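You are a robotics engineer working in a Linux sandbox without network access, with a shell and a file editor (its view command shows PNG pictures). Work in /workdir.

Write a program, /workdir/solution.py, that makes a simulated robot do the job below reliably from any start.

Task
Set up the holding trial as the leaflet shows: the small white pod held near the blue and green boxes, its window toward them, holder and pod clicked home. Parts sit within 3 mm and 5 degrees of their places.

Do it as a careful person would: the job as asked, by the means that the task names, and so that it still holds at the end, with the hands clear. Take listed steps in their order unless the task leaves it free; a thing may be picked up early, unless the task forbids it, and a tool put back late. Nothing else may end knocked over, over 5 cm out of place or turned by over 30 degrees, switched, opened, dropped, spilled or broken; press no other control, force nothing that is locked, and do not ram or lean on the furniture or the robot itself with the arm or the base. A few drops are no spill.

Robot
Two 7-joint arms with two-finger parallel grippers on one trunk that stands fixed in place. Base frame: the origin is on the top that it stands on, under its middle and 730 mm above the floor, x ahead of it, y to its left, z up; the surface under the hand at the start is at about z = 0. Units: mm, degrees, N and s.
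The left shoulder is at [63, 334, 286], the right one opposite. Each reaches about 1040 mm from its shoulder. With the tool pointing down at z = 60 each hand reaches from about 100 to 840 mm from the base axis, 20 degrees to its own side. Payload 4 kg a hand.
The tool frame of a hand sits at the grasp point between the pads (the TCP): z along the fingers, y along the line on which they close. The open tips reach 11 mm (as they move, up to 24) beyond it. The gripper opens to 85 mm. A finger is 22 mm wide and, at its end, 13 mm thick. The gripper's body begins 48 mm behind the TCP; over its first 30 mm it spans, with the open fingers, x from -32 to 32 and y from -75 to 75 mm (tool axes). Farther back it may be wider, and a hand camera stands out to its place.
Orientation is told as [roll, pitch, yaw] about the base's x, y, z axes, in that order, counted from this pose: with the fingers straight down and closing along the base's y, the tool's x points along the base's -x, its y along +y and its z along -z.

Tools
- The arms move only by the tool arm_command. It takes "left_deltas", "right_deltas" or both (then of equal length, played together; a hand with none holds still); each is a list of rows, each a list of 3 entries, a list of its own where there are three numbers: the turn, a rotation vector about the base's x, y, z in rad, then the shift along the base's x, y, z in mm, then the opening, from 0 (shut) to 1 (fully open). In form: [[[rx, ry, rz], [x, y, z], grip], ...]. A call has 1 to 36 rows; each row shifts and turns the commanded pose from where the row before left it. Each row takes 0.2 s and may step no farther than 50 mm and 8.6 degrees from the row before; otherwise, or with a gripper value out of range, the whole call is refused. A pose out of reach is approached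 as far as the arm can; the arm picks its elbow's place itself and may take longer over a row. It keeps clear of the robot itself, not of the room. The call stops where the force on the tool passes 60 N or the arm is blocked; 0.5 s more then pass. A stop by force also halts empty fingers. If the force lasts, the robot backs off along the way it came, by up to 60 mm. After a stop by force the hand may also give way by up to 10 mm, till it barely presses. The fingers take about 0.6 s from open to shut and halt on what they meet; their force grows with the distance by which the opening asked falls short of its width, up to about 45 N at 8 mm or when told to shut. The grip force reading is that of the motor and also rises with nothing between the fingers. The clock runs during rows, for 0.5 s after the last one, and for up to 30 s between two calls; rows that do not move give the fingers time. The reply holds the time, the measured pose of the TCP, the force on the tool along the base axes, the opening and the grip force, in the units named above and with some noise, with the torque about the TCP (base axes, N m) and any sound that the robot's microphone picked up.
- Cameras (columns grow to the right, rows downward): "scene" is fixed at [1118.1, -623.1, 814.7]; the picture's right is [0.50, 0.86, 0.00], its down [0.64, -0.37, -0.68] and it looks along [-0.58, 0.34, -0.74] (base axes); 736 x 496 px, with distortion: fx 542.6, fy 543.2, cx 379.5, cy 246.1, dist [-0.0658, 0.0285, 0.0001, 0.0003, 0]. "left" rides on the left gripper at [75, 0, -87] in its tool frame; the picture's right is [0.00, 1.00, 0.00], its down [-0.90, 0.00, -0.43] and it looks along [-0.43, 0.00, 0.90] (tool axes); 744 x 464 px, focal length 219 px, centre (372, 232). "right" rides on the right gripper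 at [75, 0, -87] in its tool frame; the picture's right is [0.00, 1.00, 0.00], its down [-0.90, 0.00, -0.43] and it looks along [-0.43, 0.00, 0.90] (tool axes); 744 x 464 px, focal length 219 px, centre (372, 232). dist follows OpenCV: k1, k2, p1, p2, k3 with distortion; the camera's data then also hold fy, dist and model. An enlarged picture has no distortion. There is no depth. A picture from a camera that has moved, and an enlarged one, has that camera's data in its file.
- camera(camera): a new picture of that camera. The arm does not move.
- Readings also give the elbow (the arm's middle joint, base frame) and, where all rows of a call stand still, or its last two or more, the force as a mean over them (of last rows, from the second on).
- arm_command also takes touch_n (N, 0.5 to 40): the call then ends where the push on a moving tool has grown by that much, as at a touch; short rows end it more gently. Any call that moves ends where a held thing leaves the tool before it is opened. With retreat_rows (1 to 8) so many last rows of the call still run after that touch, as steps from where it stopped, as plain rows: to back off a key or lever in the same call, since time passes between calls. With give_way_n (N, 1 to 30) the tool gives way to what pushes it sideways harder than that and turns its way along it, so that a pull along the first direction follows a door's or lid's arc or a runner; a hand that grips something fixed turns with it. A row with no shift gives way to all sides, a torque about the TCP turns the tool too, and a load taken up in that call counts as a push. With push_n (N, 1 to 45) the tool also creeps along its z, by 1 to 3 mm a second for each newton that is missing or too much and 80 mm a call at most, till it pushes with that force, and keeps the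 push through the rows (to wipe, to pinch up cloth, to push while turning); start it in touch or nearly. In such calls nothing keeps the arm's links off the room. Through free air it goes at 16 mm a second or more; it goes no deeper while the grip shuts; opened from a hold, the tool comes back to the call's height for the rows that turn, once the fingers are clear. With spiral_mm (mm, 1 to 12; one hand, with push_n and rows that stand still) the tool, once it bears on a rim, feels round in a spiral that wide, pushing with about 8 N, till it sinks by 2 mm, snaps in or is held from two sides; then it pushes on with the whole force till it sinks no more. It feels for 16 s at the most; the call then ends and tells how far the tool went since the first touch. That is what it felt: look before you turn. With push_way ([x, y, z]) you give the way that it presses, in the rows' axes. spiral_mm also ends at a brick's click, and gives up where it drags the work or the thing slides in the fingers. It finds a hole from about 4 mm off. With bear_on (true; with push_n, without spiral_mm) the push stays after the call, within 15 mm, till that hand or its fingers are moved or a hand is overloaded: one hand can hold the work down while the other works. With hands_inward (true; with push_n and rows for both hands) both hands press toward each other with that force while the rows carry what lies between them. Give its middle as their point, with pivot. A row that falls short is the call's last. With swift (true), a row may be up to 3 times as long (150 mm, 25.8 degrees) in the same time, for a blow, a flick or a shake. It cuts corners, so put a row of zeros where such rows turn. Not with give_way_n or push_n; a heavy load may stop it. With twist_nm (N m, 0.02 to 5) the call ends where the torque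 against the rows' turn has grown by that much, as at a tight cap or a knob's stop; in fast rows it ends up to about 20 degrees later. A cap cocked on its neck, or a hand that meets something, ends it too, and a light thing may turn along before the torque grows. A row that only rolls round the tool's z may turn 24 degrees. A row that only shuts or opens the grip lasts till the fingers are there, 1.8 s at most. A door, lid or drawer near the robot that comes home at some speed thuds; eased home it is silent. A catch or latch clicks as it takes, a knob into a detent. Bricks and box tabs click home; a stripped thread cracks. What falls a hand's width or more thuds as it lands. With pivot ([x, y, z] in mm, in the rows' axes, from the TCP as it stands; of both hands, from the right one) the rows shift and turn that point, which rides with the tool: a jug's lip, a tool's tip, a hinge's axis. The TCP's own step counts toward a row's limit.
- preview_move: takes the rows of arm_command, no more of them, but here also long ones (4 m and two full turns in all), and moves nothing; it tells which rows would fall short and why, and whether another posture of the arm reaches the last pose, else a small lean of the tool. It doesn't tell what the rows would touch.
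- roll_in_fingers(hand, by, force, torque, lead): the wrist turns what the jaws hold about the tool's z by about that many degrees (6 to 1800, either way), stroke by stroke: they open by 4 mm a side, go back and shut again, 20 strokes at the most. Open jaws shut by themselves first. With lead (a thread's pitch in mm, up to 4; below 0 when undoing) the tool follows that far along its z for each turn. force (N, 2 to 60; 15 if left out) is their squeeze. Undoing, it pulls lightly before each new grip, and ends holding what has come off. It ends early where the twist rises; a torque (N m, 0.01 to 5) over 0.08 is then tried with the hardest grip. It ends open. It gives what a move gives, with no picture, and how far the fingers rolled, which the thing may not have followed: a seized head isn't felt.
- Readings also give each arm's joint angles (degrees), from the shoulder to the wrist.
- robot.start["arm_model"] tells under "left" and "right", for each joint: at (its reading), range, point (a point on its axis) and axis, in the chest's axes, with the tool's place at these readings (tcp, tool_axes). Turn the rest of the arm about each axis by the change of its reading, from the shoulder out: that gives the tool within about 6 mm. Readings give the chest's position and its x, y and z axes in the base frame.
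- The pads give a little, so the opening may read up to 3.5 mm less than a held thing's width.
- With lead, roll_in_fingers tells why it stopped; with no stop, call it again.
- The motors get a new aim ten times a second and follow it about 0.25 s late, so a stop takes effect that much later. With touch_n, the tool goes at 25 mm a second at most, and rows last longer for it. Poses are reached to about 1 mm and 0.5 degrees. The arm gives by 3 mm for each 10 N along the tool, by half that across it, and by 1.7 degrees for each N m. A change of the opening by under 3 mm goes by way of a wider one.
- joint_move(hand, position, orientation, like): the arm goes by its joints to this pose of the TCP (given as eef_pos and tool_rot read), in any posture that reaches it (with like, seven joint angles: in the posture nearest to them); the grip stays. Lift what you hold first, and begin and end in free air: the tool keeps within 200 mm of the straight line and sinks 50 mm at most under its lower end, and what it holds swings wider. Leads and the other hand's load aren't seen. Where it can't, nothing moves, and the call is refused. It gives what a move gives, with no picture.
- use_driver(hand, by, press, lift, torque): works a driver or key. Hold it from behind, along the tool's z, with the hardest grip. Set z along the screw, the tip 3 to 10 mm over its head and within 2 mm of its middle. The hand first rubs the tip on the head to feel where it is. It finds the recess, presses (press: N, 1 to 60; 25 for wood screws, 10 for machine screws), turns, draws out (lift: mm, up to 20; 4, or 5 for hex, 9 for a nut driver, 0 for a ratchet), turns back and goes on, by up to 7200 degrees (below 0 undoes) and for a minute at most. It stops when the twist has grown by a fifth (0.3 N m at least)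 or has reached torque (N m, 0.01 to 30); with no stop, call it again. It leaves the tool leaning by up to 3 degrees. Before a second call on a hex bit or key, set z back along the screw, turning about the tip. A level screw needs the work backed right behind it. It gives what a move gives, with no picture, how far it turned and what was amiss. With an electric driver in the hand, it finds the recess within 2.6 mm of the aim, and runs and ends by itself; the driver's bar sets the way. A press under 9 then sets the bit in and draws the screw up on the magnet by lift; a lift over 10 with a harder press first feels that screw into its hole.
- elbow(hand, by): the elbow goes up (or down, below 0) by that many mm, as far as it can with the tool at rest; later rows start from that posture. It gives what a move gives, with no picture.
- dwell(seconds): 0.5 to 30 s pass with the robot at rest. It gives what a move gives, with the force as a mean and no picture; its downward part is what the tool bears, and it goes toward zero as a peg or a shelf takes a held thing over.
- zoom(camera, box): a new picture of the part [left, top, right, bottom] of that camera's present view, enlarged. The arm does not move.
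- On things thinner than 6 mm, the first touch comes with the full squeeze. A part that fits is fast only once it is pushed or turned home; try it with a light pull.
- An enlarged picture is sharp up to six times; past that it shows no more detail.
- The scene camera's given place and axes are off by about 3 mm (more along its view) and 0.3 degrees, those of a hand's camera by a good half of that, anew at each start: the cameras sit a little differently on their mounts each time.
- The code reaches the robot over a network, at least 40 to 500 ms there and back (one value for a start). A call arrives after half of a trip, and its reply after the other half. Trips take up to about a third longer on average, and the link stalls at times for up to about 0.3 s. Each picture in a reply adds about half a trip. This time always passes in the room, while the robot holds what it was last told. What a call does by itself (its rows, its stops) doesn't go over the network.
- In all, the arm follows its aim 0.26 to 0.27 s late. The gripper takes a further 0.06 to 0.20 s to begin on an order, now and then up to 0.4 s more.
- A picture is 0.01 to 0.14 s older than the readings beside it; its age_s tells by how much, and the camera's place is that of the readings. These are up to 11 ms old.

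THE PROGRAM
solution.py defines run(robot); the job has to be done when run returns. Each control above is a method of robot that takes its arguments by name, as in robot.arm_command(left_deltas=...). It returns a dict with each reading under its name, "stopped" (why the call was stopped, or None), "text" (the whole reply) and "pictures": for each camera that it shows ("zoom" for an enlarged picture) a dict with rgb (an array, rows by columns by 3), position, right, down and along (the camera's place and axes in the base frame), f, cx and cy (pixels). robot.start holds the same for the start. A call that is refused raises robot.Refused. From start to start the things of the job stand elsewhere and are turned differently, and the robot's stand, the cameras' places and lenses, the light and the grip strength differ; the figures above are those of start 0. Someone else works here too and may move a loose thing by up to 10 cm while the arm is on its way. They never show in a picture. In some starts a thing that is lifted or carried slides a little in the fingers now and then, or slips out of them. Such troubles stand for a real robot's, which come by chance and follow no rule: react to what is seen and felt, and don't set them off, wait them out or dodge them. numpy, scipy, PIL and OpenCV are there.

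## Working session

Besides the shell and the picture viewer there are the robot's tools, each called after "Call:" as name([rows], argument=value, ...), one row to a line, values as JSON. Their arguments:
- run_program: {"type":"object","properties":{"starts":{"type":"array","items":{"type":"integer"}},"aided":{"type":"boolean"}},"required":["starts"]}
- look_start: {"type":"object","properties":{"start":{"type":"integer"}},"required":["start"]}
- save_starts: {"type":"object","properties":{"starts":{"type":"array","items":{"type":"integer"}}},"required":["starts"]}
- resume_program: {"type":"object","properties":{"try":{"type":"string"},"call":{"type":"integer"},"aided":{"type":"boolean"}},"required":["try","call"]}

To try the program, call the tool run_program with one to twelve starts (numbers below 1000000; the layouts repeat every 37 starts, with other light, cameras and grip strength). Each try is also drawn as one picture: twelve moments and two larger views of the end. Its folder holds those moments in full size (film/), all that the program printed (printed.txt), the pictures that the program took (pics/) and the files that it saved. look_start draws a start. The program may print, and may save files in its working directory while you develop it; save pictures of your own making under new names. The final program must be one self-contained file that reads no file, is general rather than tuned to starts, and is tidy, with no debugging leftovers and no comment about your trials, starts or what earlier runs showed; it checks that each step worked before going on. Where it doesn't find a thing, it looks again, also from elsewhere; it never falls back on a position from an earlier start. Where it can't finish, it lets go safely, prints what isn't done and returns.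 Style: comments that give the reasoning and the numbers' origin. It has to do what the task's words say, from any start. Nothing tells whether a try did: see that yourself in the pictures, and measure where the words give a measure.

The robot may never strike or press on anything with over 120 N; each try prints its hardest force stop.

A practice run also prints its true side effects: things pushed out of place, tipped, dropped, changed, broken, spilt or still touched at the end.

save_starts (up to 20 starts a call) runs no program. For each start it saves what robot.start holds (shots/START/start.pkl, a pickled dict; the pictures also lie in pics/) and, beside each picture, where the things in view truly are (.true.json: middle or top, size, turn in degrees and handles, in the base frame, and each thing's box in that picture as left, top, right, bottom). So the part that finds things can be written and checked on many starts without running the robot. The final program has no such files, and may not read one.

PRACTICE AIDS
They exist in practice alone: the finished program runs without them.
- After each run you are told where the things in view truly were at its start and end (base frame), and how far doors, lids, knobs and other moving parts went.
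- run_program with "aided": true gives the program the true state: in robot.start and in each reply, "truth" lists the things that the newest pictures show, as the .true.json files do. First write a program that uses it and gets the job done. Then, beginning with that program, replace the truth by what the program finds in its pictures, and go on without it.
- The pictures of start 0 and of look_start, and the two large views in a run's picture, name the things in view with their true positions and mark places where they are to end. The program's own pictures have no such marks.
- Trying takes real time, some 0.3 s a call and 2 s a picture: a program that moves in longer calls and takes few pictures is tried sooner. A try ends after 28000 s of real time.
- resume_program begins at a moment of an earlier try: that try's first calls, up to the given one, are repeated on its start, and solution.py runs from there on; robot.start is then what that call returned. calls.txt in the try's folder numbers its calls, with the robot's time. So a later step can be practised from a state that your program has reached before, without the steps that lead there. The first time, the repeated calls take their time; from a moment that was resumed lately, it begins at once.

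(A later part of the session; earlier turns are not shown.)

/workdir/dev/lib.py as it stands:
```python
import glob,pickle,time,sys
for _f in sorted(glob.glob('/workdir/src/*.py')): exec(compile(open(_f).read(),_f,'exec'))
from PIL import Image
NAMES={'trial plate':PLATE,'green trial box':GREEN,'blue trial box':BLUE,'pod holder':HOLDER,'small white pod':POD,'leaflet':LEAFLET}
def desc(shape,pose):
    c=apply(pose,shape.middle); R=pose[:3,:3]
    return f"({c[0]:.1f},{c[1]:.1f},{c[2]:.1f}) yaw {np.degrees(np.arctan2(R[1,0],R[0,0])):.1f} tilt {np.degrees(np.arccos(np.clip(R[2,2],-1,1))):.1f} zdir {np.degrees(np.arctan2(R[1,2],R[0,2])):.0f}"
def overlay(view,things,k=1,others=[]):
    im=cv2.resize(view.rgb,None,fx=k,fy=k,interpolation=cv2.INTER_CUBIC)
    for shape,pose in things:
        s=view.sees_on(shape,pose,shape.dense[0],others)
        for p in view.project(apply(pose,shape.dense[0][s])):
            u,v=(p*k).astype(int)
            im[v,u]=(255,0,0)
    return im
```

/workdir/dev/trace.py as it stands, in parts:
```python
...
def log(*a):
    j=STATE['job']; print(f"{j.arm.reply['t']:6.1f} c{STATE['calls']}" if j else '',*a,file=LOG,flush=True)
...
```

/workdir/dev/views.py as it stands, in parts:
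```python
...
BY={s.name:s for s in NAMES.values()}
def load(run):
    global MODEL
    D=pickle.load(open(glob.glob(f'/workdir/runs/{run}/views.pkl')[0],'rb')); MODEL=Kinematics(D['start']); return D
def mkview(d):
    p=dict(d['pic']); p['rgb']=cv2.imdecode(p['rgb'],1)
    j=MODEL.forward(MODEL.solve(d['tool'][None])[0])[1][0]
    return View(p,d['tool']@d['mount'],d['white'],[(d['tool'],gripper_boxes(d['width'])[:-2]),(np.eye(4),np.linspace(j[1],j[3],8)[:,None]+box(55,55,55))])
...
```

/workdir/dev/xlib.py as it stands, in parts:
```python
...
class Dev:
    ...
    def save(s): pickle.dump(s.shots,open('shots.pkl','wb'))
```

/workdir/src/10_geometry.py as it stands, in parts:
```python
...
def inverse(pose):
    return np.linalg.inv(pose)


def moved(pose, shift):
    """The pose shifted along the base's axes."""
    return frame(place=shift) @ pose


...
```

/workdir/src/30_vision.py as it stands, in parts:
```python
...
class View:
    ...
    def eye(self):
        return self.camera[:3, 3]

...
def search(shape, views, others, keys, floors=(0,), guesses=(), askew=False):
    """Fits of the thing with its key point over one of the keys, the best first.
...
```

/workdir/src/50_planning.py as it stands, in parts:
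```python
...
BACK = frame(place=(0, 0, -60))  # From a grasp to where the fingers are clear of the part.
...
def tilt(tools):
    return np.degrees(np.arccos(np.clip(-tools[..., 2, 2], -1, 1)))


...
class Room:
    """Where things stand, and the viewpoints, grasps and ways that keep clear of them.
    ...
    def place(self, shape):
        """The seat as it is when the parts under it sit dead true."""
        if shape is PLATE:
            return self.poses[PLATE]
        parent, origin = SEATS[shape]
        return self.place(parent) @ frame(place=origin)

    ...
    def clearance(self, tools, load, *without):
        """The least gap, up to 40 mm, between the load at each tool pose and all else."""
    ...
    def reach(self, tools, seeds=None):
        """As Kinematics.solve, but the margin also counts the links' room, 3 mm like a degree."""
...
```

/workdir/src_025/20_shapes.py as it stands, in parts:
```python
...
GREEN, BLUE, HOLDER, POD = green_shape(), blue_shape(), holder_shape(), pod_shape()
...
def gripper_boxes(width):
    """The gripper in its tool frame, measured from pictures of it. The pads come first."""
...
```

Call:
run_program(starts=[111,113,115,117,120,124,125,131,133,139], aided=true)

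```text
start 111: the program ran to its end; ended at 522 s after 250 calls; force stops 0; side effects: none; picture: runs/026_start111/film.png
truly, at the start (base frame, mm): green trial box middle [679.0, -628.0, 21.0], turned -26.0 degrees; blue trial box middle [534.0, -555.0, 31.0], turned -162.0 degrees; pod holder middle [298.0, -176.0, 17.0], turned 91.0 degrees; small white pod middle [516.0, -119.0, 14.0], turned -149.0 degrees; leaflet middle [345.0, -588.0, 133.0], turned 136.0 degrees; parts mat middle [400.0, -221.0, 2.0], turned 136.0 degrees; trial plate middle [590.0, -357.0, 17.0], turned 135.0 degrees
truly, at the end (base frame, mm): green trial box middle [615.0, -383.0, 30.0], turned 135.0 degrees; blue trial box middle [607.0, -374.0, 74.0], turned 135.0 degrees; pod holder middle [466.0, -369.0, 27.0], turned 133.0 degrees; small white pod middle [516.0, -119.0, 14.0], turned -149.0 degrees; trial plate middle [590.0, -357.0, 17.0], turned 135.0 degrees; parts mat middle [400.0, -221.0, 2.0], turned 136.0 degrees; leaflet middle [345.0, -588.0, 133.0], turned 136.0 degrees
Setback: dropped on purpose
Setback: dropped on purpose
Setback: dropped on purpose
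Setback: the hand can't get up for an overview
Setback: the hand can't get up for an overview
Setback: the hand can't get up for an overview
Setback: the hand can't get up for an overview
Setback: the hand can't get up for an overview
Setback: the hand can't get up for an overview
Setback: the hand can't get up for an overview
Setback: the hand can't get up for an overview
Setback: the hand can't get up for an overview
Setback: the hand can't get up for an overview
Setback: the hand can't get up for an overview
Setback: the hand can't get up for an overview
Setback: the hand can't get up for an overview
Setback: the hand can't get up for an overview
Setback: the hand can't get up for an overview
Setback: the hand can't get up for an overview
Setback: the hand can't get up for an overview
Not done: the blue box was not seen home in the green box.
Not done: the holder was not seen home in the plate.
Not done: the pod was not seen home in the holder.

start 113: the program ran to its end; ended at 1350 s after 667 calls; force stops 0; side effects: none; picture: runs/026_start113/film.png
truly, at the start (base frame, mm): green trial box middle [842.0, -545.0, 21.0], turned 27.0 degrees; blue trial box middle [604.0, -674.0, 31.0], turned -153.0 degrees; pod holder middle [443.0, -444.0, 57.0], turned 107.0 degrees; small white pod middle [631.0, -222.0, 30.0], turned 128.0 degrees; leaflet middle [342.0, -562.0, 133.0], turned 135.0 degrees; parts mat middle [445.0, -233.0, 2.0], turned 135.0 degrees; trial plate middle [626.0, -393.0, 17.0], turned 135.0 degrees
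truly, at the end (base frame, mm): green trial box middle [651.0, -418.0, 30.0], turned 135.0 degrees; blue trial box middle [642.0, -410.0, 74.0], turned 135.0 degrees; pod holder middle [580.0, -346.0, 73.0], turned 135.0 degrees; small white pod middle [581.0, -347.0, 123.0], turned 135.0 degrees; trial plate middle [626.0, -393.0, 17.0], turned 135.0 degrees; leaflet middle [342.0, -562.0, 133.0], turned 135.0 degrees; parts mat middle [445.0, -233.0, 2.0], turned 135.0 degrees
Setback: dropped on purpose
Setback: dropped on purpose
Setback: dropped on purpose
Setback: dropped on purpose

start 115: the program ran to its end; ended at 2634 s after 1145 calls; force stops 0; side effects: none; picture: runs/026_start115/film.png
truly, at the start (base frame, mm): green trial box middle [795.0, -460.0, 21.0], turned 137.0 degrees; blue trial box middle [563.0, -480.0, 31.0], turned 37.0 degrees; pod holder middle [324.0, -211.0, 61.0], turned -151.0 degrees; small white pod middle [638.0, -239.0, 30.0], turned 173.0 degrees; leaflet middle [313.0, -556.0, 133.0], turned 136.0 degrees; parts mat middle [362.0, -212.0, 2.0], turned 143.0 degrees; trial plate middle [590.0, -357.0, 17.0], turned 135.0 degrees
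truly, at the end (base frame, mm): green trial box middle [616.0, -383.0, 30.0], turned 135.0 degrees; blue trial box middle [607.0, -375.0, 74.0], turned 136.0 degrees; pod holder middle [543.0, -310.0, 73.0], turned 135.0 degrees; small white pod middle [544.0, -311.0, 122.0], turned 135.0 degrees; trial plate middle [590.0, -357.0, 17.0], turned 135.0 degrees; parts mat middle [362.0, -212.0, 2.0], turned 143.0 degrees; leaflet middle [313.0, -556.0, 133.0], turned 136.0 degrees
Setback: dropped on purpose
Setback: dropped on purpose
Setback: dropped on purpose
Dead end: the pod can't be gripped where it is
Setback: dropped on purpose

start 117: the program ran to its end; ended at 1773 s after 808 calls; force stops 0; side effects: none; picture: runs/026_start117/film.png
truly, at the start (base frame, mm): green trial box middle [758.0, -347.0, 21.0], turned -150.0 degrees; blue trial box middle [457.0, -412.0, 31.0], turned -12.0 degrees; pod holder middle [310.0, -293.0, 61.0], turned 40.0 degrees; small white pod middle [320.0, -174.0, 34.0], turned 64.0 degrees; leaflet middle [285.0, -534.0, 133.0], turned 135.0 degrees; parts mat middle [336.0, -192.0, 2.0], turned 136.0 degrees; trial plate middle [520.0, -286.0, 17.0], turned 135.0 degrees
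truly, at the end (base frame, mm): green trial box middle [545.0, -312.0, 30.0], turned 135.0 degrees; blue trial box middle [536.0, -303.0, 74.0], turned 135.0 degrees; pod holder middle [291.0, -130.0, 19.0], turned -79.0 degrees; small white pod middle [320.0, -174.0, 34.0], turned 64.0 degrees; parts mat middle [336.0, -192.0, 2.0], turned 136.0 degrees; trial plate middle [520.0, -286.0, 17.0], turned 135.0 degrees
Setback: the part has slipped out of the fingers
Setback: the blue box doesn't go into the green box
Setback: the part has slipped out of the fingers
Setback: dropped on purpose
Setback: the holder is not squarely between the fingers
Setback: the part has slipped out of the fingers
Setback: the part has slipped out of the fingers
Dead end: the holder can't be gripped where it is
Dead end: the holder can't be gripped where it is
Dead end: the holder can't be gripped where it is
Not done: the holder was not seen home in the plate.
Not done: the pod was not seen home in the holder.

start 120: the program ran to its end; ended at 1708 s after 823 calls; force stops 0; side effects: none; picture: runs/026_start120/film.png
truly, at the start (base frame, mm): green trial box middle [323.0, -515.0, 21.0], turned 105.0 degrees; blue trial box middle [202.0, -537.0, 31.0], turned 73.0 degrees; pod holder middle [85.0, -191.0, 57.0], turned -68.0 degrees; small white pod middle [350.0, -171.0, 30.0], turned 122.0 degrees; parts mat middle [200.0, -80.0, 2.0], turned 90.0 degrees; trial plate middle [215.0, -320.0, 17.0], turned 90.0 degrees
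truly, at the end (base frame, mm): green trial box middle [215.0, -356.0, 30.0], turned 90.0 degrees; blue trial box middle [215.0, -344.0, 74.0], turned 90.0 degrees; pod holder middle [215.0, -254.0, 73.0], turned 90.0 degrees; small white pod middle [1.0, -235.0, 14.0], turned -42.0 degrees; parts mat middle [200.0, -80.0, 2.0], turned 90.0 degrees; trial plate middle [215.0, -320.0, 17.0], turned 90.0 degrees; leaflet middle [-132.0, -263.0, 133.0], turned 90.0 degrees
Setback: the green box is not where it should be
Setback: dropped on purpose
Setback: dropped on purpose
Setback: dropped on purpose
Setback: dropped on purpose
Dead end: the pod can't be gripped where it is
Dead end: the pod can't be gripped where it is
Dead end: the pod can't be gripped where it is
Not done: the pod was not seen home in the holder.

start 124: the program ran to its end; ended at 1201 s after 606 calls; force stops 0; side effects: none; picture: runs/026_start124/film.png
truly, at the start (base frame, mm): green trial box middle [782.0, -539.0, 21.0], turned -65.0 degrees; blue trial box middle [623.0, -600.0, 31.0], turned 67.0 degrees; pod holder middle [272.0, -333.0, 17.0], turned 118.0 degrees; small white pod middle [268.0, -174.0, 34.0], turned 132.0 degrees; leaflet middle [362.0, -587.0, 133.0], turned 134.0 degrees; parts mat middle [266.0, -170.0, 2.0], turned 132.0 degrees; trial plate middle [520.0, -286.0, 17.0], turned 135.0 degrees
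truly, at the end (base frame, mm): green trial box middle [545.0, -312.0, 30.0], turned 135.0 degrees; blue trial box middle [537.0, -303.0, 74.0], turned 135.0 degrees; pod holder middle [473.0, -239.0, 73.0], turned 135.0 degrees; small white pod middle [346.0, -332.0, 19.0], turned 124.0 degrees; trial plate middle [520.0, -286.0, 17.0], turned 135.0 degrees; leaflet middle [362.0, -589.0, 133.0], turned 134.0 degrees; parts mat middle [266.0, -170.0, 2.0], turned 132.0 degrees
Setback: dropped on purpose
Setback: the fingers met something on their way round the holder
Setback: dropped on purpose
Setback: dropped on purpose
Setback: dropped on purpose
Setback: the hand can't get up for an overview
Setback: the hand can't get up for an overview
Setback: the hand can't get up for an overview
Setback: the hand can't get up for an overview
Setback: the hand can't get up for an overview
Setback: the hand can't get up for an overview
Setback: the hand can't get up for an overview
Setback: the hand can't get up for an overview
Setback: the hand can't get up for an overview
Setback: the hand can't get up for an overview
Setback: the hand can't get up for an overview
Setback: the hand can't get up for an overview
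Setback: the hand can't get up for an overview
Setback: the hand can't get up for an overview
Setback: the hand can't get up for an overview
Not done: the blue box was not seen home in the green box.
Not done: the holder was not seen home in the plate.
Not done: the pod was not seen home in the holder.

start 125: the program ran to its end; ended at 1980 s after 922 calls; force stops 0; side effects: none; picture: runs/026_start125/film.png
truly, at the start (base frame, mm): green trial box middle [686.0, -430.0, 21.0], turned 166.0 degrees; blue trial box middle [559.0, -506.0, 31.0], turned 94.0 degrees; pod holder middle [186.0, -262.0, 57.0], turned -62.0 degrees; small white pod middle [587.0, -144.0, 30.0], turned 125.0 degrees; leaflet middle [297.0, -530.0, 133.0], turned 132.0 degrees; parts mat middle [339.0, -127.0, 2.0], turned 135.0 degrees; trial plate middle [520.0, -286.0, 17.0], turned 135.0 degrees
truly, at the end (base frame, mm): green trial box middle [545.0, -311.0, 30.0], turned 135.0 degrees; blue trial box middle [537.0, -303.0, 74.0], turned 135.0 degrees; pod holder middle [472.0, -239.0, 73.0], turned 135.0 degrees; small white pod middle [472.0, -238.0, 123.0], turned 135.0 degrees; trial plate middle [520.0, -286.0, 17.0], turned 135.0 degrees; leaflet middle [297.0, -530.0, 133.0], turned 132.0 degrees; parts mat middle [339.0, -127.0, 2.0], turned 135.0 degrees
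Setback: dropped on purpose
Setback: the holder doesn't go into the plate
Setback: dropped on purpose
Setback: dropped on purpose
Dead end: the pod can't be gripped where it is

start 131: the program ran to its end; ended at 4046 s after 1818 calls; force stops 1, the hardest at 88 N; side effects: none; picture: runs/026_start131/film.png
truly, at the start (base frame, mm): green trial box middle [781.0, -423.0, 21.0], turned -159.0 degrees; blue trial box middle [698.0, -535.0, 31.0], turned -8.0 degrees; pod holder middle [208.0, -295.0, 57.0], turned 151.0 degrees; small white pod middle [371.0, -101.0, 34.0], turned 60.0 degrees; leaflet middle [332.0, -542.0, 133.0], turned 131.0 degrees; trial plate middle [520.0, -286.0, 17.0], turned 135.0 degrees; parts mat middle [338.0, -86.0, 2.0], turned 97.0 degrees
truly, at the end (base frame, mm): green trial box middle [545.0, -312.0, 30.0], turned 135.0 degrees; blue trial box middle [537.0, -304.0, 74.0], turned -45.0 degrees; pod holder middle [473.0, -240.0, 73.0], turned 135.0 degrees; small white pod middle [480.0, -288.0, 44.0], turned -39.0 degrees; leaflet middle [332.0, -542.0, 133.0], turned 131.0 degrees; trial plate middle [520.0, -286.0, 17.0], turned 135.0 degrees
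Setback: the green box is not where it should be
Setback: dropped on purpose
Setback: dropped on purpose
Setback: dropped on purpose
Setback: dropped on purpose
Setback: the part has slipped out of the fingers
Setback: dropped on purpose
Setback: stopped in row 6 (right hand): the force on the tool passed its limit at 88 N (the readings are from after the stop); the commanded pose is now the measured one
Setback: there is no clear way for the hand
Setback: there is no clear way for the hand
Setback: there is no clear way for the hand
Setback: there is no clear way for the hand
Setback: there is no clear way for the hand
Setback: there is no clear way for the hand
Setback: there is no clear way for the hand
Setback: there is no clear way for the hand
Setback: there is no clear way for the hand
Setback: there is no clear way for the hand
Setback: there is no clear way for the hand
Setback: there is no clear way for the hand
Not done: the blue box was not seen home in the green box.
Not done: the holder was not seen home in the plate.
Not done: the pod was not seen home in the holder.

start 133: the program ran to its end; ended at 2766 s after 1366 calls; force stops 0; side effects: none; picture: runs/026_start133/film.png
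truly, at the start (base frame, mm): green trial box middle [724.0, -332.0, 21.0], turned 27.0 degrees; blue trial box middle [644.0, -451.0, 31.0], turned 116.0 degrees; pod holder middle [195.0, -242.0, 57.0], turned 7.0 degrees; small white pod middle [358.0, -148.0, 34.0], turned 22.0 degrees; leaflet middle [298.0, -538.0, 133.0], turned 133.0 degrees; parts mat middle [398.0, -117.0, 2.0], turned 133.0 degrees; trial plate middle [520.0, -286.0, 17.0], turned 135.0 degrees
truly, at the end (base frame, mm): green trial box middle [546.0, -312.0, 30.0], turned 135.0 degrees; blue trial box middle [538.0, -303.0, 74.0], turned 135.0 degrees; pod holder middle [473.0, -239.0, 73.0], turned 135.0 degrees; small white pod middle [474.0, -240.0, 122.0], turned 134.0 degrees; trial plate middle [520.0, -286.0, 17.0], turned 135.0 degrees; leaflet middle [298.0, -538.0, 133.0], turned 133.0 degrees; parts mat middle [398.0, -117.0, 2.0], turned 133.0 degrees
Setback: the part has slipped out of the fingers
Setback: dropped on purpose
Setback: dropped on purpose
Dead end: the holder is not to be found
Setback: the part has slipped out of the fingers
Setback: the part has slipped out of the fingers
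Setback: the part has slipped out of the fingers
Setback: dropped on purpose
Setback: dropped on purpose

start 139: the program ran to its end; ended at 3369 s after 1418 calls; force stops 0; side effects: none; picture: runs/026_start139/film.png
truly, at the start (base frame, mm): green trial box middle [866.0, -494.0, 21.0], turned 65.0 degrees; blue trial box middle [697.0, -626.0, 31.0], turned 60.0 degrees; pod holder middle [496.0, -367.0, 17.0], turned 119.0 degrees; small white pod middle [519.0, -193.0, 34.0], turned 4.0 degrees; leaflet middle [360.0, -568.0, 133.0], turned 140.0 degrees; trial plate middle [661.0, -428.0, 17.0], turned 135.0 degrees; parts mat middle [523.0, -231.0, 2.0], turned 111.0 degrees
truly, at the end (base frame, mm): green trial box middle [687.0, -454.0, 30.0], turned 135.0 degrees; blue trial box middle [678.0, -446.0, 74.0], turned 135.0 degrees; pod holder middle [614.0, -381.0, 73.0], turned 135.0 degrees; small white pod middle [615.0, -382.0, 122.0], turned 135.0 degrees; leaflet middle [360.0, -568.0, 133.0], turned 140.0 degrees; trial plate middle [661.0, -428.0, 17.0], turned 135.0 degrees; parts mat middle [523.0, -231.0, 2.0], turned 111.0 degrees
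Setback: dropped on purpose
Setback: the holder is not where it should be
Setback: dropped on purpose
Setback: the pod is not where it should be
Setback: dropped on purpose
Setback: dropped on purpose
Setback: the holder is not where it should be
Dead end: the holder is not to be found
Dead end: the pod can't be gripped where it is
```

```bash
cd /workdir; f(){ sed -E 's/ q \[\[.*//; s/; the commanded pose.*//' | cut -c1-${1:-190}; }; echo 111; grep -n "DROP holder" -B6 -A12 runs/026_start111/log.txt | f; echo 124; grep -n "DROP pod" runs/026_start124/log.txt | tail -1; tac runs/026_start124/log.txt | grep -m1 "DROP pod" -A6 -B10 | tac | f
```

```text
111
55- 475.0 c226     posture fix [-20.  -0. -24.  -0.   3.  -3.  -5.]
56- 477.9 c228   search holde v[36, 37] m0.76 e792 iv1.1 (298.4,-175.5,17.1) y90.0 t87.7 T(298, -176, 17) y91 t88 rival m0.35 e427  4s
57- 477.9 c228   transfer w45 tilt 48->40 tip [-0. -0. 65.] to (543.4,-310.0,72.6) y134.9 t0.0
58- 490.5 c232     posture fix [10. -1. 17.  0. -7. -4.  9.]
59- 494.5 c235   confirm holde v38 m0.83 iv0.51 moved [0.3 0.2] (298.3,-175.3,17.0) y91.5 t87.9 T(298, -176, 17) y91 t88
60- 503.5 c241   hold v39 m0.68 change [ 0.  -0.1  0.1] [-0.  -0.  -0.1] (298.2,-174.7,46.4) y89.8 t87.9 T(298, -176, 46) y89 t88 2s
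61: 511.6 c243 DROP holder (523.3,-308.6,115.3) y133.5 t11.0
62- 516.5 c247 !! SETBACK in carry : dropped on purpose
63- 522.3 c250 overview (0,)
64- 522.3 c250 !! SETBACK in travel : there is no clear way for the hand
65- 522.3 c250 !! SETBACK in travel : there is no clear way for the hand
66- 522.3 c250 !! SETBACK in travel : there is no clear way for the hand
67- 522.3 c250 !! SETBACK in travel : there is no clear way for the hand
68- 522.3 c250 !! SETBACK in overview : the hand can't get up for an overview
69- 522.3 c250 overview (0,)
70- 522.3 c250 !! SETBACK in travel : there is no clear way for the hand
71- 522.3 c250 !! SETBACK in travel : there is no clear way for the hand
72- 522.3 c250 !! SETBACK in travel : there is no clear way for the hand
73- 522.3 c250 !! SETBACK in travel : there is no clear way for the hand
124
152:1189.7 c599 DROP pod (440.2,-250.0,191.9) y129.4 t29.4
1142.8 c574 STEP pod
1160.3 c584     posture fix [ 22.  -3.  30.   1. -10.  -6.  12.]
1163.4 c586   search pod v[92, 93] m0.67 e490 iv1.5 (339.0,-298.8,14.5) y78.7 t89.1 T(339, -299, 14) y-44 t90 rival m0.46 e296  6s
1163.4 c586   transfer w38 tilt 39->50 tip [-13.  -0.  26.] to (472.8,-239.9,122.5) y134.9 t0.2
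1174.4 c592   confirm pod v94 m0.70 iv0.70 moved [0.4 0.8] (339.0,-299.1,14.4) y85.0 t89.9 T(339, -299, 14) y-44 t90
1183.4 c598   hold v95 m0.73 change [ 0.  -0.  -0.2] [-0.  -0.6  0.1] (339.9,-298.6,43.5) y-115.6 t90.5 T(340, -299, 43) y-28 t90 2s
1189.7 c599 DROP pod (440.2,-250.0,191.9) y129.4 t29.4
1189.7 c600     arm_command {} heard thud None [461.5, -268.2, 206.7] w 46.0 
1194.9 c603 !! SETBACK in carry : dropped on purpose
1200.5 c606 overview (0,)
1200.5 c606 !! SETBACK in travel : there is no clear way for the hand
1200.5 c606 !! SETBACK in travel : there is no clear way for the hand
1200.5 c606 !! SETBACK in travel : there is no clear way for the hand
1200.5 c606 !! SETBACK in travel : there is no clear way for the hand
1200.5 c606 !! SETBACK in overview : the hand can't get up for an overview
1200.5 c606 overview (0,)
1200.5 c606 !! SETBACK in travel : there is no clear way for the hand
```

```bash
cd /workdir; f(){ sed -E 's/ q \[\[.*//; s/; the commanded pose.*//' | cut -c1-${1:-190}; }; echo 131; grep -n "passed its limit" -m1 -B26 -A22 runs/026_start131/log.txt | f
```

```text
131
181-1466.2 c742     arm_command {'push_n': 8, 'spiral_mm': 3} heard None stopped in row 3 : it sank and bears again, or is held fro [472.9, -239.2, 114.4] w 45.0 [0.2, -0.2, -11.0]
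182-1471.1 c744   hold v119 m0.77 change [ 0.1 -0.1  0. ] [0.1 0.1 0. ] (472.7,-239.2,78.5) y135.1 t0.6 T(473, -240, 78) y135 t1 2s
183-1473.7 c746      press aim [0. 0. 6.] tool [-0.   0.4  5.9] rot [0.1 0.2 0.1] F [-0.5, 0.4, 0.2] snap False
184-1474.7 c747      press aim [ 0.  -0.3  4. ] tool [-0.   0.2  5.9] rot [0.2 0.2 0.1] F [-0.4, 0.5, 3.6] snap False
185-1475.7 c748      press aim [ 0.  -0.4  2. ] tool [-0.   0.1  5.8] rot [0.3 0.1 0.1] F [-1.4, 0.6, 9.4] snap False
186-1476.8 c749      press aim [ 0.  -0.5 -0. ] tool [-0.   0.   5.4] rot [0.4 0.2 0.1] F [-2.7, 0.5, 9.4] snap False
187-1477.8 c750      press aim [ 0.  -0.5 -2. ] tool [-0.   0.2  4.8] rot [0.3 0.2 0.1] F [-2.9, 0.6, 13.3] snap False
188-1478.8 c751      press aim [ 0.  -0.6 -4. ] tool [-0.   0.   4.3] rot [0.3 0.2 0.2] F [-3.1, -0.6, 14.4] snap False
189-1478.8 c752     arm_command {} heard snap None [472.4, -239.5, 109.2] w 45.0 
190-1479.8 c752      press aim [ 0.  -0.6 -6. ] tool [-0.   0.   0.8] rot [0.3 0.2 0.2] F [-2.4, 0.8, 10.7] snap True
191-1480.9 c753      press aim [-0.   0.   0.8] tool [0.1 0.  0.8] rot [0.3 0.2 0.2] F [-0.7, 0.1, -1.6] snap True
192-1480.9 c753   push_home True snapped True err place [0.8 0.4] F [-0.7, 0.1, -1.6]
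193-1486.8 c757   confirm holde v120 m0.77 iv0.49 moved [0.5 0.5] (472.9,-239.4,72.9) y135.3 t0.4 T(473, -240, 73) y135 t0
194-1486.8 c757 STEP pod
195-1486.8 c757 !! SETBACK in examine : the pod can't be seen from close by
196-1486.8 c757 overview (0,)
197-1494.6 c761     posture fix [-22.  -1. -31.  -1.   7.  -4.  -8.]
198-1527.8 c782   search pod v[121, 122, 123, 124] m0.30 e88 iv1.4 (43.0,-433.7,22.2) y45.0 t87.8 T(479, -288, 44) y-40 t101 rival m0.30 e76  23s
199-1527.8 c782 !! SETBACK in examine : the pod can't be seen from close by
200-1527.8 c782 !! SETBACK in examine : the pod can't be seen from close by
201-1549.2 c786     posture fix [-15.   1. -16.  -0.   0.  -0.  -1.]
202-1556.4 c793   search pod v[125, 126] m0.24 e60 iv0.9 (80.8,-410.4,16.5) y-49.7 t87.8 T(479, -288, 44) y-40 t101 rival m0.23 e59  5s
203-1556.4 c793   search pod v[125, 126] m0.42 e245 iv1.2 (88.1,-431.3,27.5) y45.1 t128.6 T(479, -288, 44) y-40 t101 rival m0.40 e177 {'askew': True} 5s
204-1556.4 c793   transfer: none 1 0s
205-1556.4 c793   transfer w38 tilt 42->0 tip [ 0.  0. 28.] to (633.8,-528.1,14.0) y90.0 t90.0
206-1576.6 c797     posture fix [-42.  -1. -48.  -1.   1.  -2.  -8.]
207:1579.4 c798     arm_command {} heard None stopped in row 6 : the force on the tool passed its limit  [46.6, -468.5, 218.4] w 52.1 
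208-1583.0 c799 !! SETBACK in travel : stopped in row 6 (right hand): the force on the tool passed its limit at 88 N (the readings are from after the stop)
209-1583.0 c799 overview (0,)
210-1602.6 c810     posture fix [12. -1. 16.  0. -4.  2.  4.]
211-1626.5 c824   search pod v[127, 128, 129, 130] m0.38 e139 iv0.9 (7.3,-399.1,17.8) y44.2 t83.4 T(479, -288, 44) y-40 t101 rival m0.31 e113  21s
212-1626.5 c824 STEP blue box
213-1664.0 c834     posture fix [12. -1. 18.  0. -8. -5.  8.]
214-1666.8 c836 STEP holder
215-1688.7 c849 STEP pod
216-1688.7 c849 !! SETBACK in examine : the pod can't be seen from close by
217-1688.7 c849 !! SETBACK in examine : the pod can't be seen from close by
218-1688.7 c849 !! SETBACK in examine : the pod can't be seen from close by
219-1688.7 c849 overview (0,)
220-1727.7 c873   search pod v[135, 136, 137, 138] m0.30 e82 iv1.2 (48.8,-440.3,21.5) y44.5 t89.6 T(479, -288, 44) y-40 t101 rival m0.27 e48  28s
221-1727.7 c873 !! SETBACK in examine : the pod can't be seen from close by
222-1727.7 c873 overview (1,)
223-1757.5 c878     posture fix [19. -1. 21.  1. -1.  1.  1.]
224-1773.9 c889     posture fix [-23.   1. -14.  -1. -10.  -1.  13.]
225-1797.6 c902   search pod v[139, 140, 141, 142, 143] m0.43 e294 iv1.7 (480.6,-288.7,39.1) y-83.6 t95.9 T(479, -288, 44) y-40 t101 rival m0.44 e290  40s
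226-1843.2 c913     posture fix [-13.  -1. -22.  -1.  12.  -1. -10.]
227-1846.1 c915   search pod v[144, 145] m0.41 e121 iv0.7 (484.7,-292.8,51.6) y137.0 t150.0 T(479, -288, 44) y-40 t101 rival m0.33 e78  9s
228-1858.6 c919     posture fix [19. -1. 21.  1. -4. -2.  4.]
229-1861.4 c921   search pod v[144, 145, 146] m0.34 e131 iv1.3 (476.3,-295.2,34.3) y-150.1 t94.9 T(479, -288, 44) y-40 t101 rival m0.35 e118  5s
```

```bash
cd /workdir; ls -la runs/026*/views.pkl | awk '{print $9,$5}'; tail -4 runs/026_start111/calls.txt | cut -c1-300; tail -3 runs/026_start124/calls.txt | cut -c1-300; ls runs/026_start111 runs/026_start131; f(){ sed -E 's/ q \[\[.*//; s/; the commanded pose.*//' | cut -c1-${1:-190}; }; sed -n 230,262p runs/026_start131/log.txt | f
```

```text
runs/026_start111/views.pkl 16206306
runs/026_start113/views.pkl 42032378
runs/026_start115/views.pkl 78460971
runs/026_start117/views.pkl 52621908
runs/026_start120/views.pkl 56511347
runs/026_start124/views.pkl 36283053
runs/026_start125/views.pkl 68650593
runs/026_start131/views.pkl 112217994
runs/026_start133/views.pkl 86926877
runs/026_start139/views.pkl 88446208
247 516.5 s arm_command
248 517.3 s arm_command
249 518.7 s arm_command
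250 522.3 s arm_command
604 1195.7 s arm_command
605 1196.9 s arm_command
606 1200.5 s arm_command
runs/026_start111:
calls.txt
film
film.png
log.txt
pics
printed.txt
solution.py
views.pkl

runs/026_start131:
calls.txt
film
film.png
log.txt
pics
printed.txt
solution.py
views.pkl
1861.4 c921   search pod v[144, 145, 146] m0.62 e466 iv1.4 (478.4,-288.3,44.4) y-40.7 t100.9 T(479, -288, 44) y-40 t101 rival m0.42 e185 {'askew': True} 9s
1861.4 c921   transfer: none 1 0s
1861.4 c921   transfer w28 tilt 54->60 tip [ 0.  5. 43.] to (697.8,-472.1,30.0) y0.0 t0.0
1895.5 c926     posture fix [-14.  -1. -22.  -0.   8. -10.  -8.]
1900.0 c929   confirm pod v147 m0.81 iv0.53 moved [0.5 0.5] (478.4,-287.9,44.1) y-40.1 t101.4 T(479, -288, 44) y-40 t101
1909.0 c935   hold v148 m0.69 change [-0.2 -0.  -0.2] [-0.1  0.1  0. ] (479.8,-288.5,74.5) y-40.3 t101.2 T(480, -288, 75) y-40 t101 2s
1909.0 c935 !! SETBACK in carry : there is no clear way for the hand
1913.1 c936 !! SETBACK in carry : there is no clear way for the hand
1919.8 c937 !! SETBACK in carry : there is no clear way for the hand
1926.0 c938 !! SETBACK in carry : there is no clear way for the hand
1931.8 c940     arm_command {'touch_n': 3} heard None stopped in row 17 : the force on the tool changed by as mu [466.9, -318.2, 58.7] w 27.8 
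1940.5 c942 overview (0,)
1951.2 c946     posture fix [18. -2. 25.  1. -7.  3.  7.]
1959.9 c952     posture fix [12. -0. 16.  0. -4.  2.  4.]
1984.7 c967 STEP blue box
2006.7 c977     posture fix [12. -1. 18.  0. -8. -5.  7.]
2009.5 c979 STEP holder
2026.7 c988     posture fix [-19.  -0. -24.  -1.   5.  -6.  -6.]
2029.8 c990 STEP pod
2047.7 c1000     posture fix [ 14.  -2.  24.   1. -13.  -2.  11.]
2050.6 c1002   search pod v[157, 158] m0.57 e378 iv1.3 (478.5,-287.9,44.1) y-39.5 t101.1 T(479, -288, 44) y-40 t101 rival m0.42 e200  7s
2050.6 c1002   transfer: none 1 1s
2050.6 c1002   transfer w28 tilt 54->60 tip [ 0.  8. 45.] to (345.8,-96.1,30.0) y180.0 t0.0
2074.9 c1009   confirm pod v159 m0.72 iv0.23 moved [0.3 0.7] (478.5,-288.1,44.0) y-39.6 t101.6 T(479, -288, 44) y-40 t101
2083.4 c1015   hold v160 m0.65 change [ 0.4 -0.1  0.2] [-0.1 -0.1  0.1] (479.1,-286.8,74.7) y-39.8 t101.5 T(479, -287, 75) y-40 t101 2s
2083.4 c1015 !! SETBACK in carry : there is no clear way for the hand
2087.8 c1016 !! SETBACK in carry : there is no clear way for the hand
2100.5 c1017 !! SETBACK in carry : there is no clear way for the hand
2107.4 c1018 !! SETBACK in carry : there is no clear way for the hand
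2120.7 c1020     arm_command {'touch_n': 3} heard None stopped in row 17 : the force on the tool changed by as mu [466.6, -321.8, 60.9] w 27.9 
2129.4 c1022 overview (0,)
2168.1 c1046 STEP blue box
2190.0 c1056     posture fix [13. -1. 18.  0. -8. -5.  7.]
```

```bash
cd /workdir; export OMP_NUM_THREADS=1; cat > /tmp/a.py <<'P'
exec(open('/workdir/dev/views.py').read().split("if __name__")[0])
for run,i,part,up in (('026_start111',39,HOLDER,110),('026_start124',95,POD,135)):
    D=load(run); d=D['views'][i]; room=Room(MODEL); room.poses.update({BY[k]:p for k,p in d['poses'].items()})
    tool=moved(room.place(part)@inverse(d['hold']),up*Z)@BACK
    q,m=room.reach(tool[None]); print(run,tool[:3,3].round(),tilt(tool).round(),q.round(),m.round(1),room.clearance(tool[None],[(np.eye(4),gripper_boxes(60))]))
    for k in (0,30,60,100,150): print('  ',k,[x.round() for x in room.reach(moved(tool,k*Z)[None])])
P
python3 /tmp/a.py; grep -m1 -A3 "DROP holder" runs/026_start117/log.txt | cut -c1-150 >/dev/null; f(){ sed -E 's/ q \[\[.*//; s/; the commanded pose.*//' | cut -c1-${1:-170}; }; for s in 117 115 125 139; do echo == $s; grep -m1 -B4 "can't be gripped" runs/026_start$s/log.txt | f; done; for s in 133 139; do echo == $s;  grep -m1 -B22 "not to be found" runs/026_start$s/log.txt | grep -v "posture\|overview" | f; done
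```

```text
026_start111 [ 581. -348.  254.] 40.0 [[-14.  60.   0.  30. -23. 123. 142.]] [-9.5] [40.]
   0 [array([[-14.,  60.,   0.,  30., -23., 123., 142.]]), array([-10.])]
   30 [array([[-14.,  61.,   0.,  24., -25., 128., 139.]]), array([-15.])]
   60 [array([[-14.,  63.,   0.,  14., -28., 135., 134.]]), array([-22.])]
   100 [array([[ -14.,  147.,    0.,    5., -168.,  101.,  -21.]]), array([-99.])]
   150 [array([[ -14.,  115.,    0.,   55., -168.,  127.,  -16.]]), array([-99.])]
026_start124 [ 527. -294.  306.] 50.0 [[-12.  53.   0.  43. -31. 125. 139.]] [-11.5] [40.]
   0 [array([[-12.,  53.,   0.,  43., -31., 125., 139.]]), array([-12.])]
   30 [array([[-12.,  53.,   0.,  39., -33., 129., 135.]]), array([-16.])]
   60 [array([[-12.,  53.,   0.,  33., -35., 134., 131.]]), array([-21.])]
   100 [array([[-12.,  55.,   0.,  22., -42., 141., 123.]]), array([-28.])]
   150 [array([[ -12.,  145.,    0.,    5., -160.,   92.,  -20.]]), array([-99.])]
== 117
1607.4 c731     posture fix [28. -1. 28.  1. -0. -0.  0.]
1610.9 c733   search holde v[120, 121] m0.73 e732 iv1.1 (290.9,-129.7,19.3) y-81.7 t85.9 T(291, -130, 19) y-79 t86 rival m0.35 e412  2s
1610.9 c733   transfer: none 1 0s
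1610.9 c733   transfer: none 240 0s
1610.9 c733 !! SETBACK in move_aside : the holder can't be gripped where it is
== 115
 833.7 c397   search pod v[63, 64] m0.24 e65 iv0.7 (84.2,-423.0,22.3) y46.0 t87.5 T(537, -320, 137) y131 t0 rival m0.24 e61  3s
 833.7 c397   search pod v[63, 64] m0.37 e211 iv1.0 (77.3,-406.3,35.7) y44.5 t121.3 T(537, -320, 137) y131 t0 rival m0.29 e139 {'askew': True} 3s
 833.7 c397   transfer: none 1 0s
 833.7 c397   transfer: none 288 0s
 833.7 c397 !! SETBACK in move_aside : the pod can't be gripped where it is
== 125
1173.7 c567   search pod v[95, 96, 97, 98] m0.35 e140 iv1.3 (169.5,-363.0,53.2) y131.9 t164.8 T(471, -238, 133) y135 t18 rival m0.25 e108  7s
1173.7 c567   search pod v[95, 96, 97, 98] m0.36 e150 iv1.3 (164.1,-371.0,44.3) y131.9 t163.8 T(471, -238, 133) y135 t18 rival m0.28 e138 {'askew': True} 14s
1173.7 c567   transfer: none 1 0s
1173.7 c567   transfer: none 288 0s
1173.7 c567 !! SETBACK in move_aside : the pod can't be gripped where it is
== 139
2797.7 c1194     posture fix [-17.  -0. -22.  -1.   8.  -5.  -8.]
2802.3 c1197   search pod v[193, 194, 195] m0.49 e271 iv1.2 (14.4,121.1,32.4) y-33.2 t159.0 T(627, -379, 125) y136 t90 rival m0.39 e205  5s
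2802.3 c1197   transfer: none 1 0s
2802.3 c1197   transfer: none 288 0s
2802.3 c1197 !! SETBACK in move_aside : the pod can't be gripped where it is
== 133
1007.2 c499   search holde v[80, 81, 82, 83, 84] m0.25 e64 iv1.3 (488.3,-289.8,68.0) y40.5 t16.2 T(494, -261, 69) y135 t47 rival m0.25 e46  7s
1036.6 c511   search holde v[85, 86] m0.16 e-68 iv0.7 (470.4,-301.8,38.7) y130.0 t95.3 T(494, -261, 69) y135 t47   11s
1036.6 c511   search holde v[85, 86] m0.24 e19 iv0.6 (470.7,-302.4,36.7) y-49.7 t95.3 T(494, -261, 69) y135 t47 rival m0.15 e-69 {'askew': True} 14s
1036.6 c511 !! SETBACK in examine : the holder is not there
1064.6 c523   search holder nothing 1 keys T(494, -261, 69) y135 t47
1064.6 c523 !! SETBACK in examine : the holder is not there
1113.9 c547   search holde v[89, 90, 91, 92] m0.23 e48 iv1.3 (488.9,-251.3,65.3) y46.9 t84.5 T(494, -261, 69) y135 t47 rival m0.20 e-28  17s
1143.6 c558   search holde v[93, 94] m0.17 e-60 iv0.8 (553.7,-236.9,79.1) y-56.4 t96.2 T(494, -261, 69) y135 t47 rival m0.15 e-86  4s
1143.6 c558   search holde v[93, 94] m0.23 e67 iv0.9 (491.6,-242.4,95.9) y46.3 t112.5 T(494, -261, 69) y135 t47 rival m0.20 e-0 {'askew': True} 8s
1143.6 c558 !! SETBACK in examine : the holder is not there
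1167.9 c569   search holde v[95, 96] m0.19 e-33 iv0.7 (520.6,-257.6,114.3) y-138.1 t8.4 T(494, -261, 69) y135 t47 rival m0.11 e-85  6s
1167.9 c569   search holde v[95, 96] m0.22 e29 iv0.7 (511.3,-286.2,106.9) y14.9 t134.3 T(494, -261, 69) y135 t47 rival m0.21 e23 {'askew': True} 13s
1167.9 c569 !! SETBACK in examine : the holder is not there
1167.9 c569 !! SETBACK in find : the holder is not to be found
== 139
2295.0 c987   search holde v[156, 157, 158, 159, 160] m0.39 e409 iv1.6 (611.1,-379.3,74.0) y140.8 t7.9 T(615, -382, 73) y135 t2 rival m0.22 e80  16s
2333.8 c1000   search holde v[161, 162] m0.14 e-13 iv0.8 (666.1,-376.8,41.3) y-133.1 t94.5 T(615, -382, 73) y135 t2 rival m0.14 e-15  3s
2333.8 c1000   search holde v[161, 162] m0.36 e118 iv0.6 (619.8,-384.6,68.9) y-134.7 t172.1 T(615, -382, 73) y135 t2 rival m0.18 e-11 {'askew': True} 8s
2351.2 c1005   search holder nothing 1 keys T(615, -382, 73) y135 t2
2351.2 c1005 !! SETBACK in examine : the holder is not there
2377.5 c1017   search holde v[164, 165] m0.00 e-117 iv0.3 (739.9,-399.7,41.8) y76.6 t94.0 T(615, -382, 73) y135 t2   3s
2377.5 c1017 !! SETBACK in examine : the holder is not there
2403.3 c1029   search holder nothing 1 keys T(615, -381, 73) y135 t1
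2403.3 c1029 !! SETBACK in examine : the holder is not there
2451.8 c1052   search holde v[168, 169, 170, 171] m0.15 e27 iv1.1 (616.4,-387.5,78.2) y133.8 t5.0 T(615, -381, 73) y135 t1 rival m0.10 e-9  9s
2487.2 c1065   search holde v[172, 173] m0.20 e40 iv1.1 (612.7,-379.9,68.3) y135.6 t4.2 T(615, -381, 73) y135 t1 rival m0.17 e-59  5s
2487.2 c1065   search holde v[172, 173] m0.20 e75 iv1.1 (614.2,-381.1,72.2) y134.7 t1.0 T(615, -381, 73) y135 t1 rival m0.20 e-16 {'askew': True} 5s
2487.2 c1065 !! SETBACK in examine : the holder is not there
2487.2 c1065 !! SETBACK in find : the holder is not to be found
```

```bash
cd /workdir; cat > dev/accept.py <<'P'
# final fits that examine accepted: true ones against false ones
import re,glob,sys,numpy as np,collections
good=collections.defaultdict(list); bad=[]
for f in sorted(sum([glob.glob(f'/workdir/runs/{p}*/log.txt') for p in sys.argv[1:]],[])):
    L=[l for l in open(f) if 'posture' not in l]
    for a,b in zip(L,L[1:]):
        m=re.search(r'search (\w+) +v\[(.*?)\] m([\d.]+) e(-?\d+) iv([\d.]+) \((.*?)\) y\S+ t(\S+) T\((.*?)\)',a)
        if m and ('transfer' in b):
            e=np.linalg.norm(np.array(eval(m[6]))-eval(m[8])); r=(float(m[3]),int(m[4]),len(m[2].split(',')),f.split('/')[3],m[6],round(e))
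            (good[m[1]].append(r) if e<6 else bad.append((m[1],)+r))
for k,v in good.items():
    print(k,len(v),'match',[x[0] for x in sorted(v)[:8]],'evid',sorted(x[1] for x in v)[:8]); print('   ',sorted(v)[:2])
for b in bad:
    if b[4]!='025_start84': print(b)
P
python3 dev/accept.py 02; export OMP_NUM_THREADS=1; python3 - <<'P'
exec(open('/workdir/dev/views.py').read().split("if __name__")[0])
ims=[]
for run,ids in (('026_start131',(125,126)),('026_start139',(193,172)),('026_start133',(93,95))):
    D=load(run)
    for i in ids: im=cv2.resize(mkview(D['views'][i]).rgb,(558,348)); cv2.putText(im,f'{run[9:]} {i}',(5,25),0,0.8,(255,0,255),2); ims.append(im)
    del D
Image.fromarray(np.vstack([np.hstack(ims[k:k+3]) for k in (0,3)])).save('v.png')
P
```

```text
green 90 match [0.73, 0.74, 0.75, 0.76, 0.76, 0.76, 0.76, 0.76] evid [877, 954, 960, 961, 972, 972, 981, 984]
    [(0.73, 954, 2, '026_start133', '670.7,-329.2,28.7', 0), (0.74, 1092, 2, '020_start3', '716.2,-490.1,21.1', 0)]
blue 92 match [0.64, 0.66, 0.67, 0.68, 0.69, 0.71, 0.72, 0.72] evid [351, 397, 461, 470, 478, 496, 510, 527]
    [(0.64, 351, 2, '020_start28', '696.2,-626.5,32.1', 1), (0.66, 397, 2, '023_start68', '607.4,-375.0,77.6', 1)]
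holde 137 match [0.37, 0.48, 0.49, 0.59, 0.6, 0.61, 0.63, 0.65] evid [334, 453, 455, 625, 658, 681, 689, 694]
    [(0.37, 334, 2, '026_start139', '614.3,-379.2,73.3', 0), (0.48, 455, 2, '020_start28', '500.1,-364.0,14.2', 6)]
pod 130 match [0.4, 0.41, 0.43, 0.43, 0.47, 0.48, 0.48, 0.49] evid [250, 305, 310, 333, 357, 360, 367, 372]
    [(0.4, 774, 4, '026_start139', '474.5,-240.0,34.8', 1), (0.41, 372, 3, '020_start28', '517.1,-193.3,35.2', 2)]
('pod', 0.37, 211, 2, '026_start115', '77.3,-406.3,35.7', 479)
('pod', 0.36, 150, 4, '026_start125', '164.1,-371.0,44.3', 346)
('pod', 0.42, 245, 2, '026_start131', '88.1,-431.3,27.5', 417)
('pod', 0.49, 271, 3, '026_start139', '14.4,121.1,32.4', 796)
```

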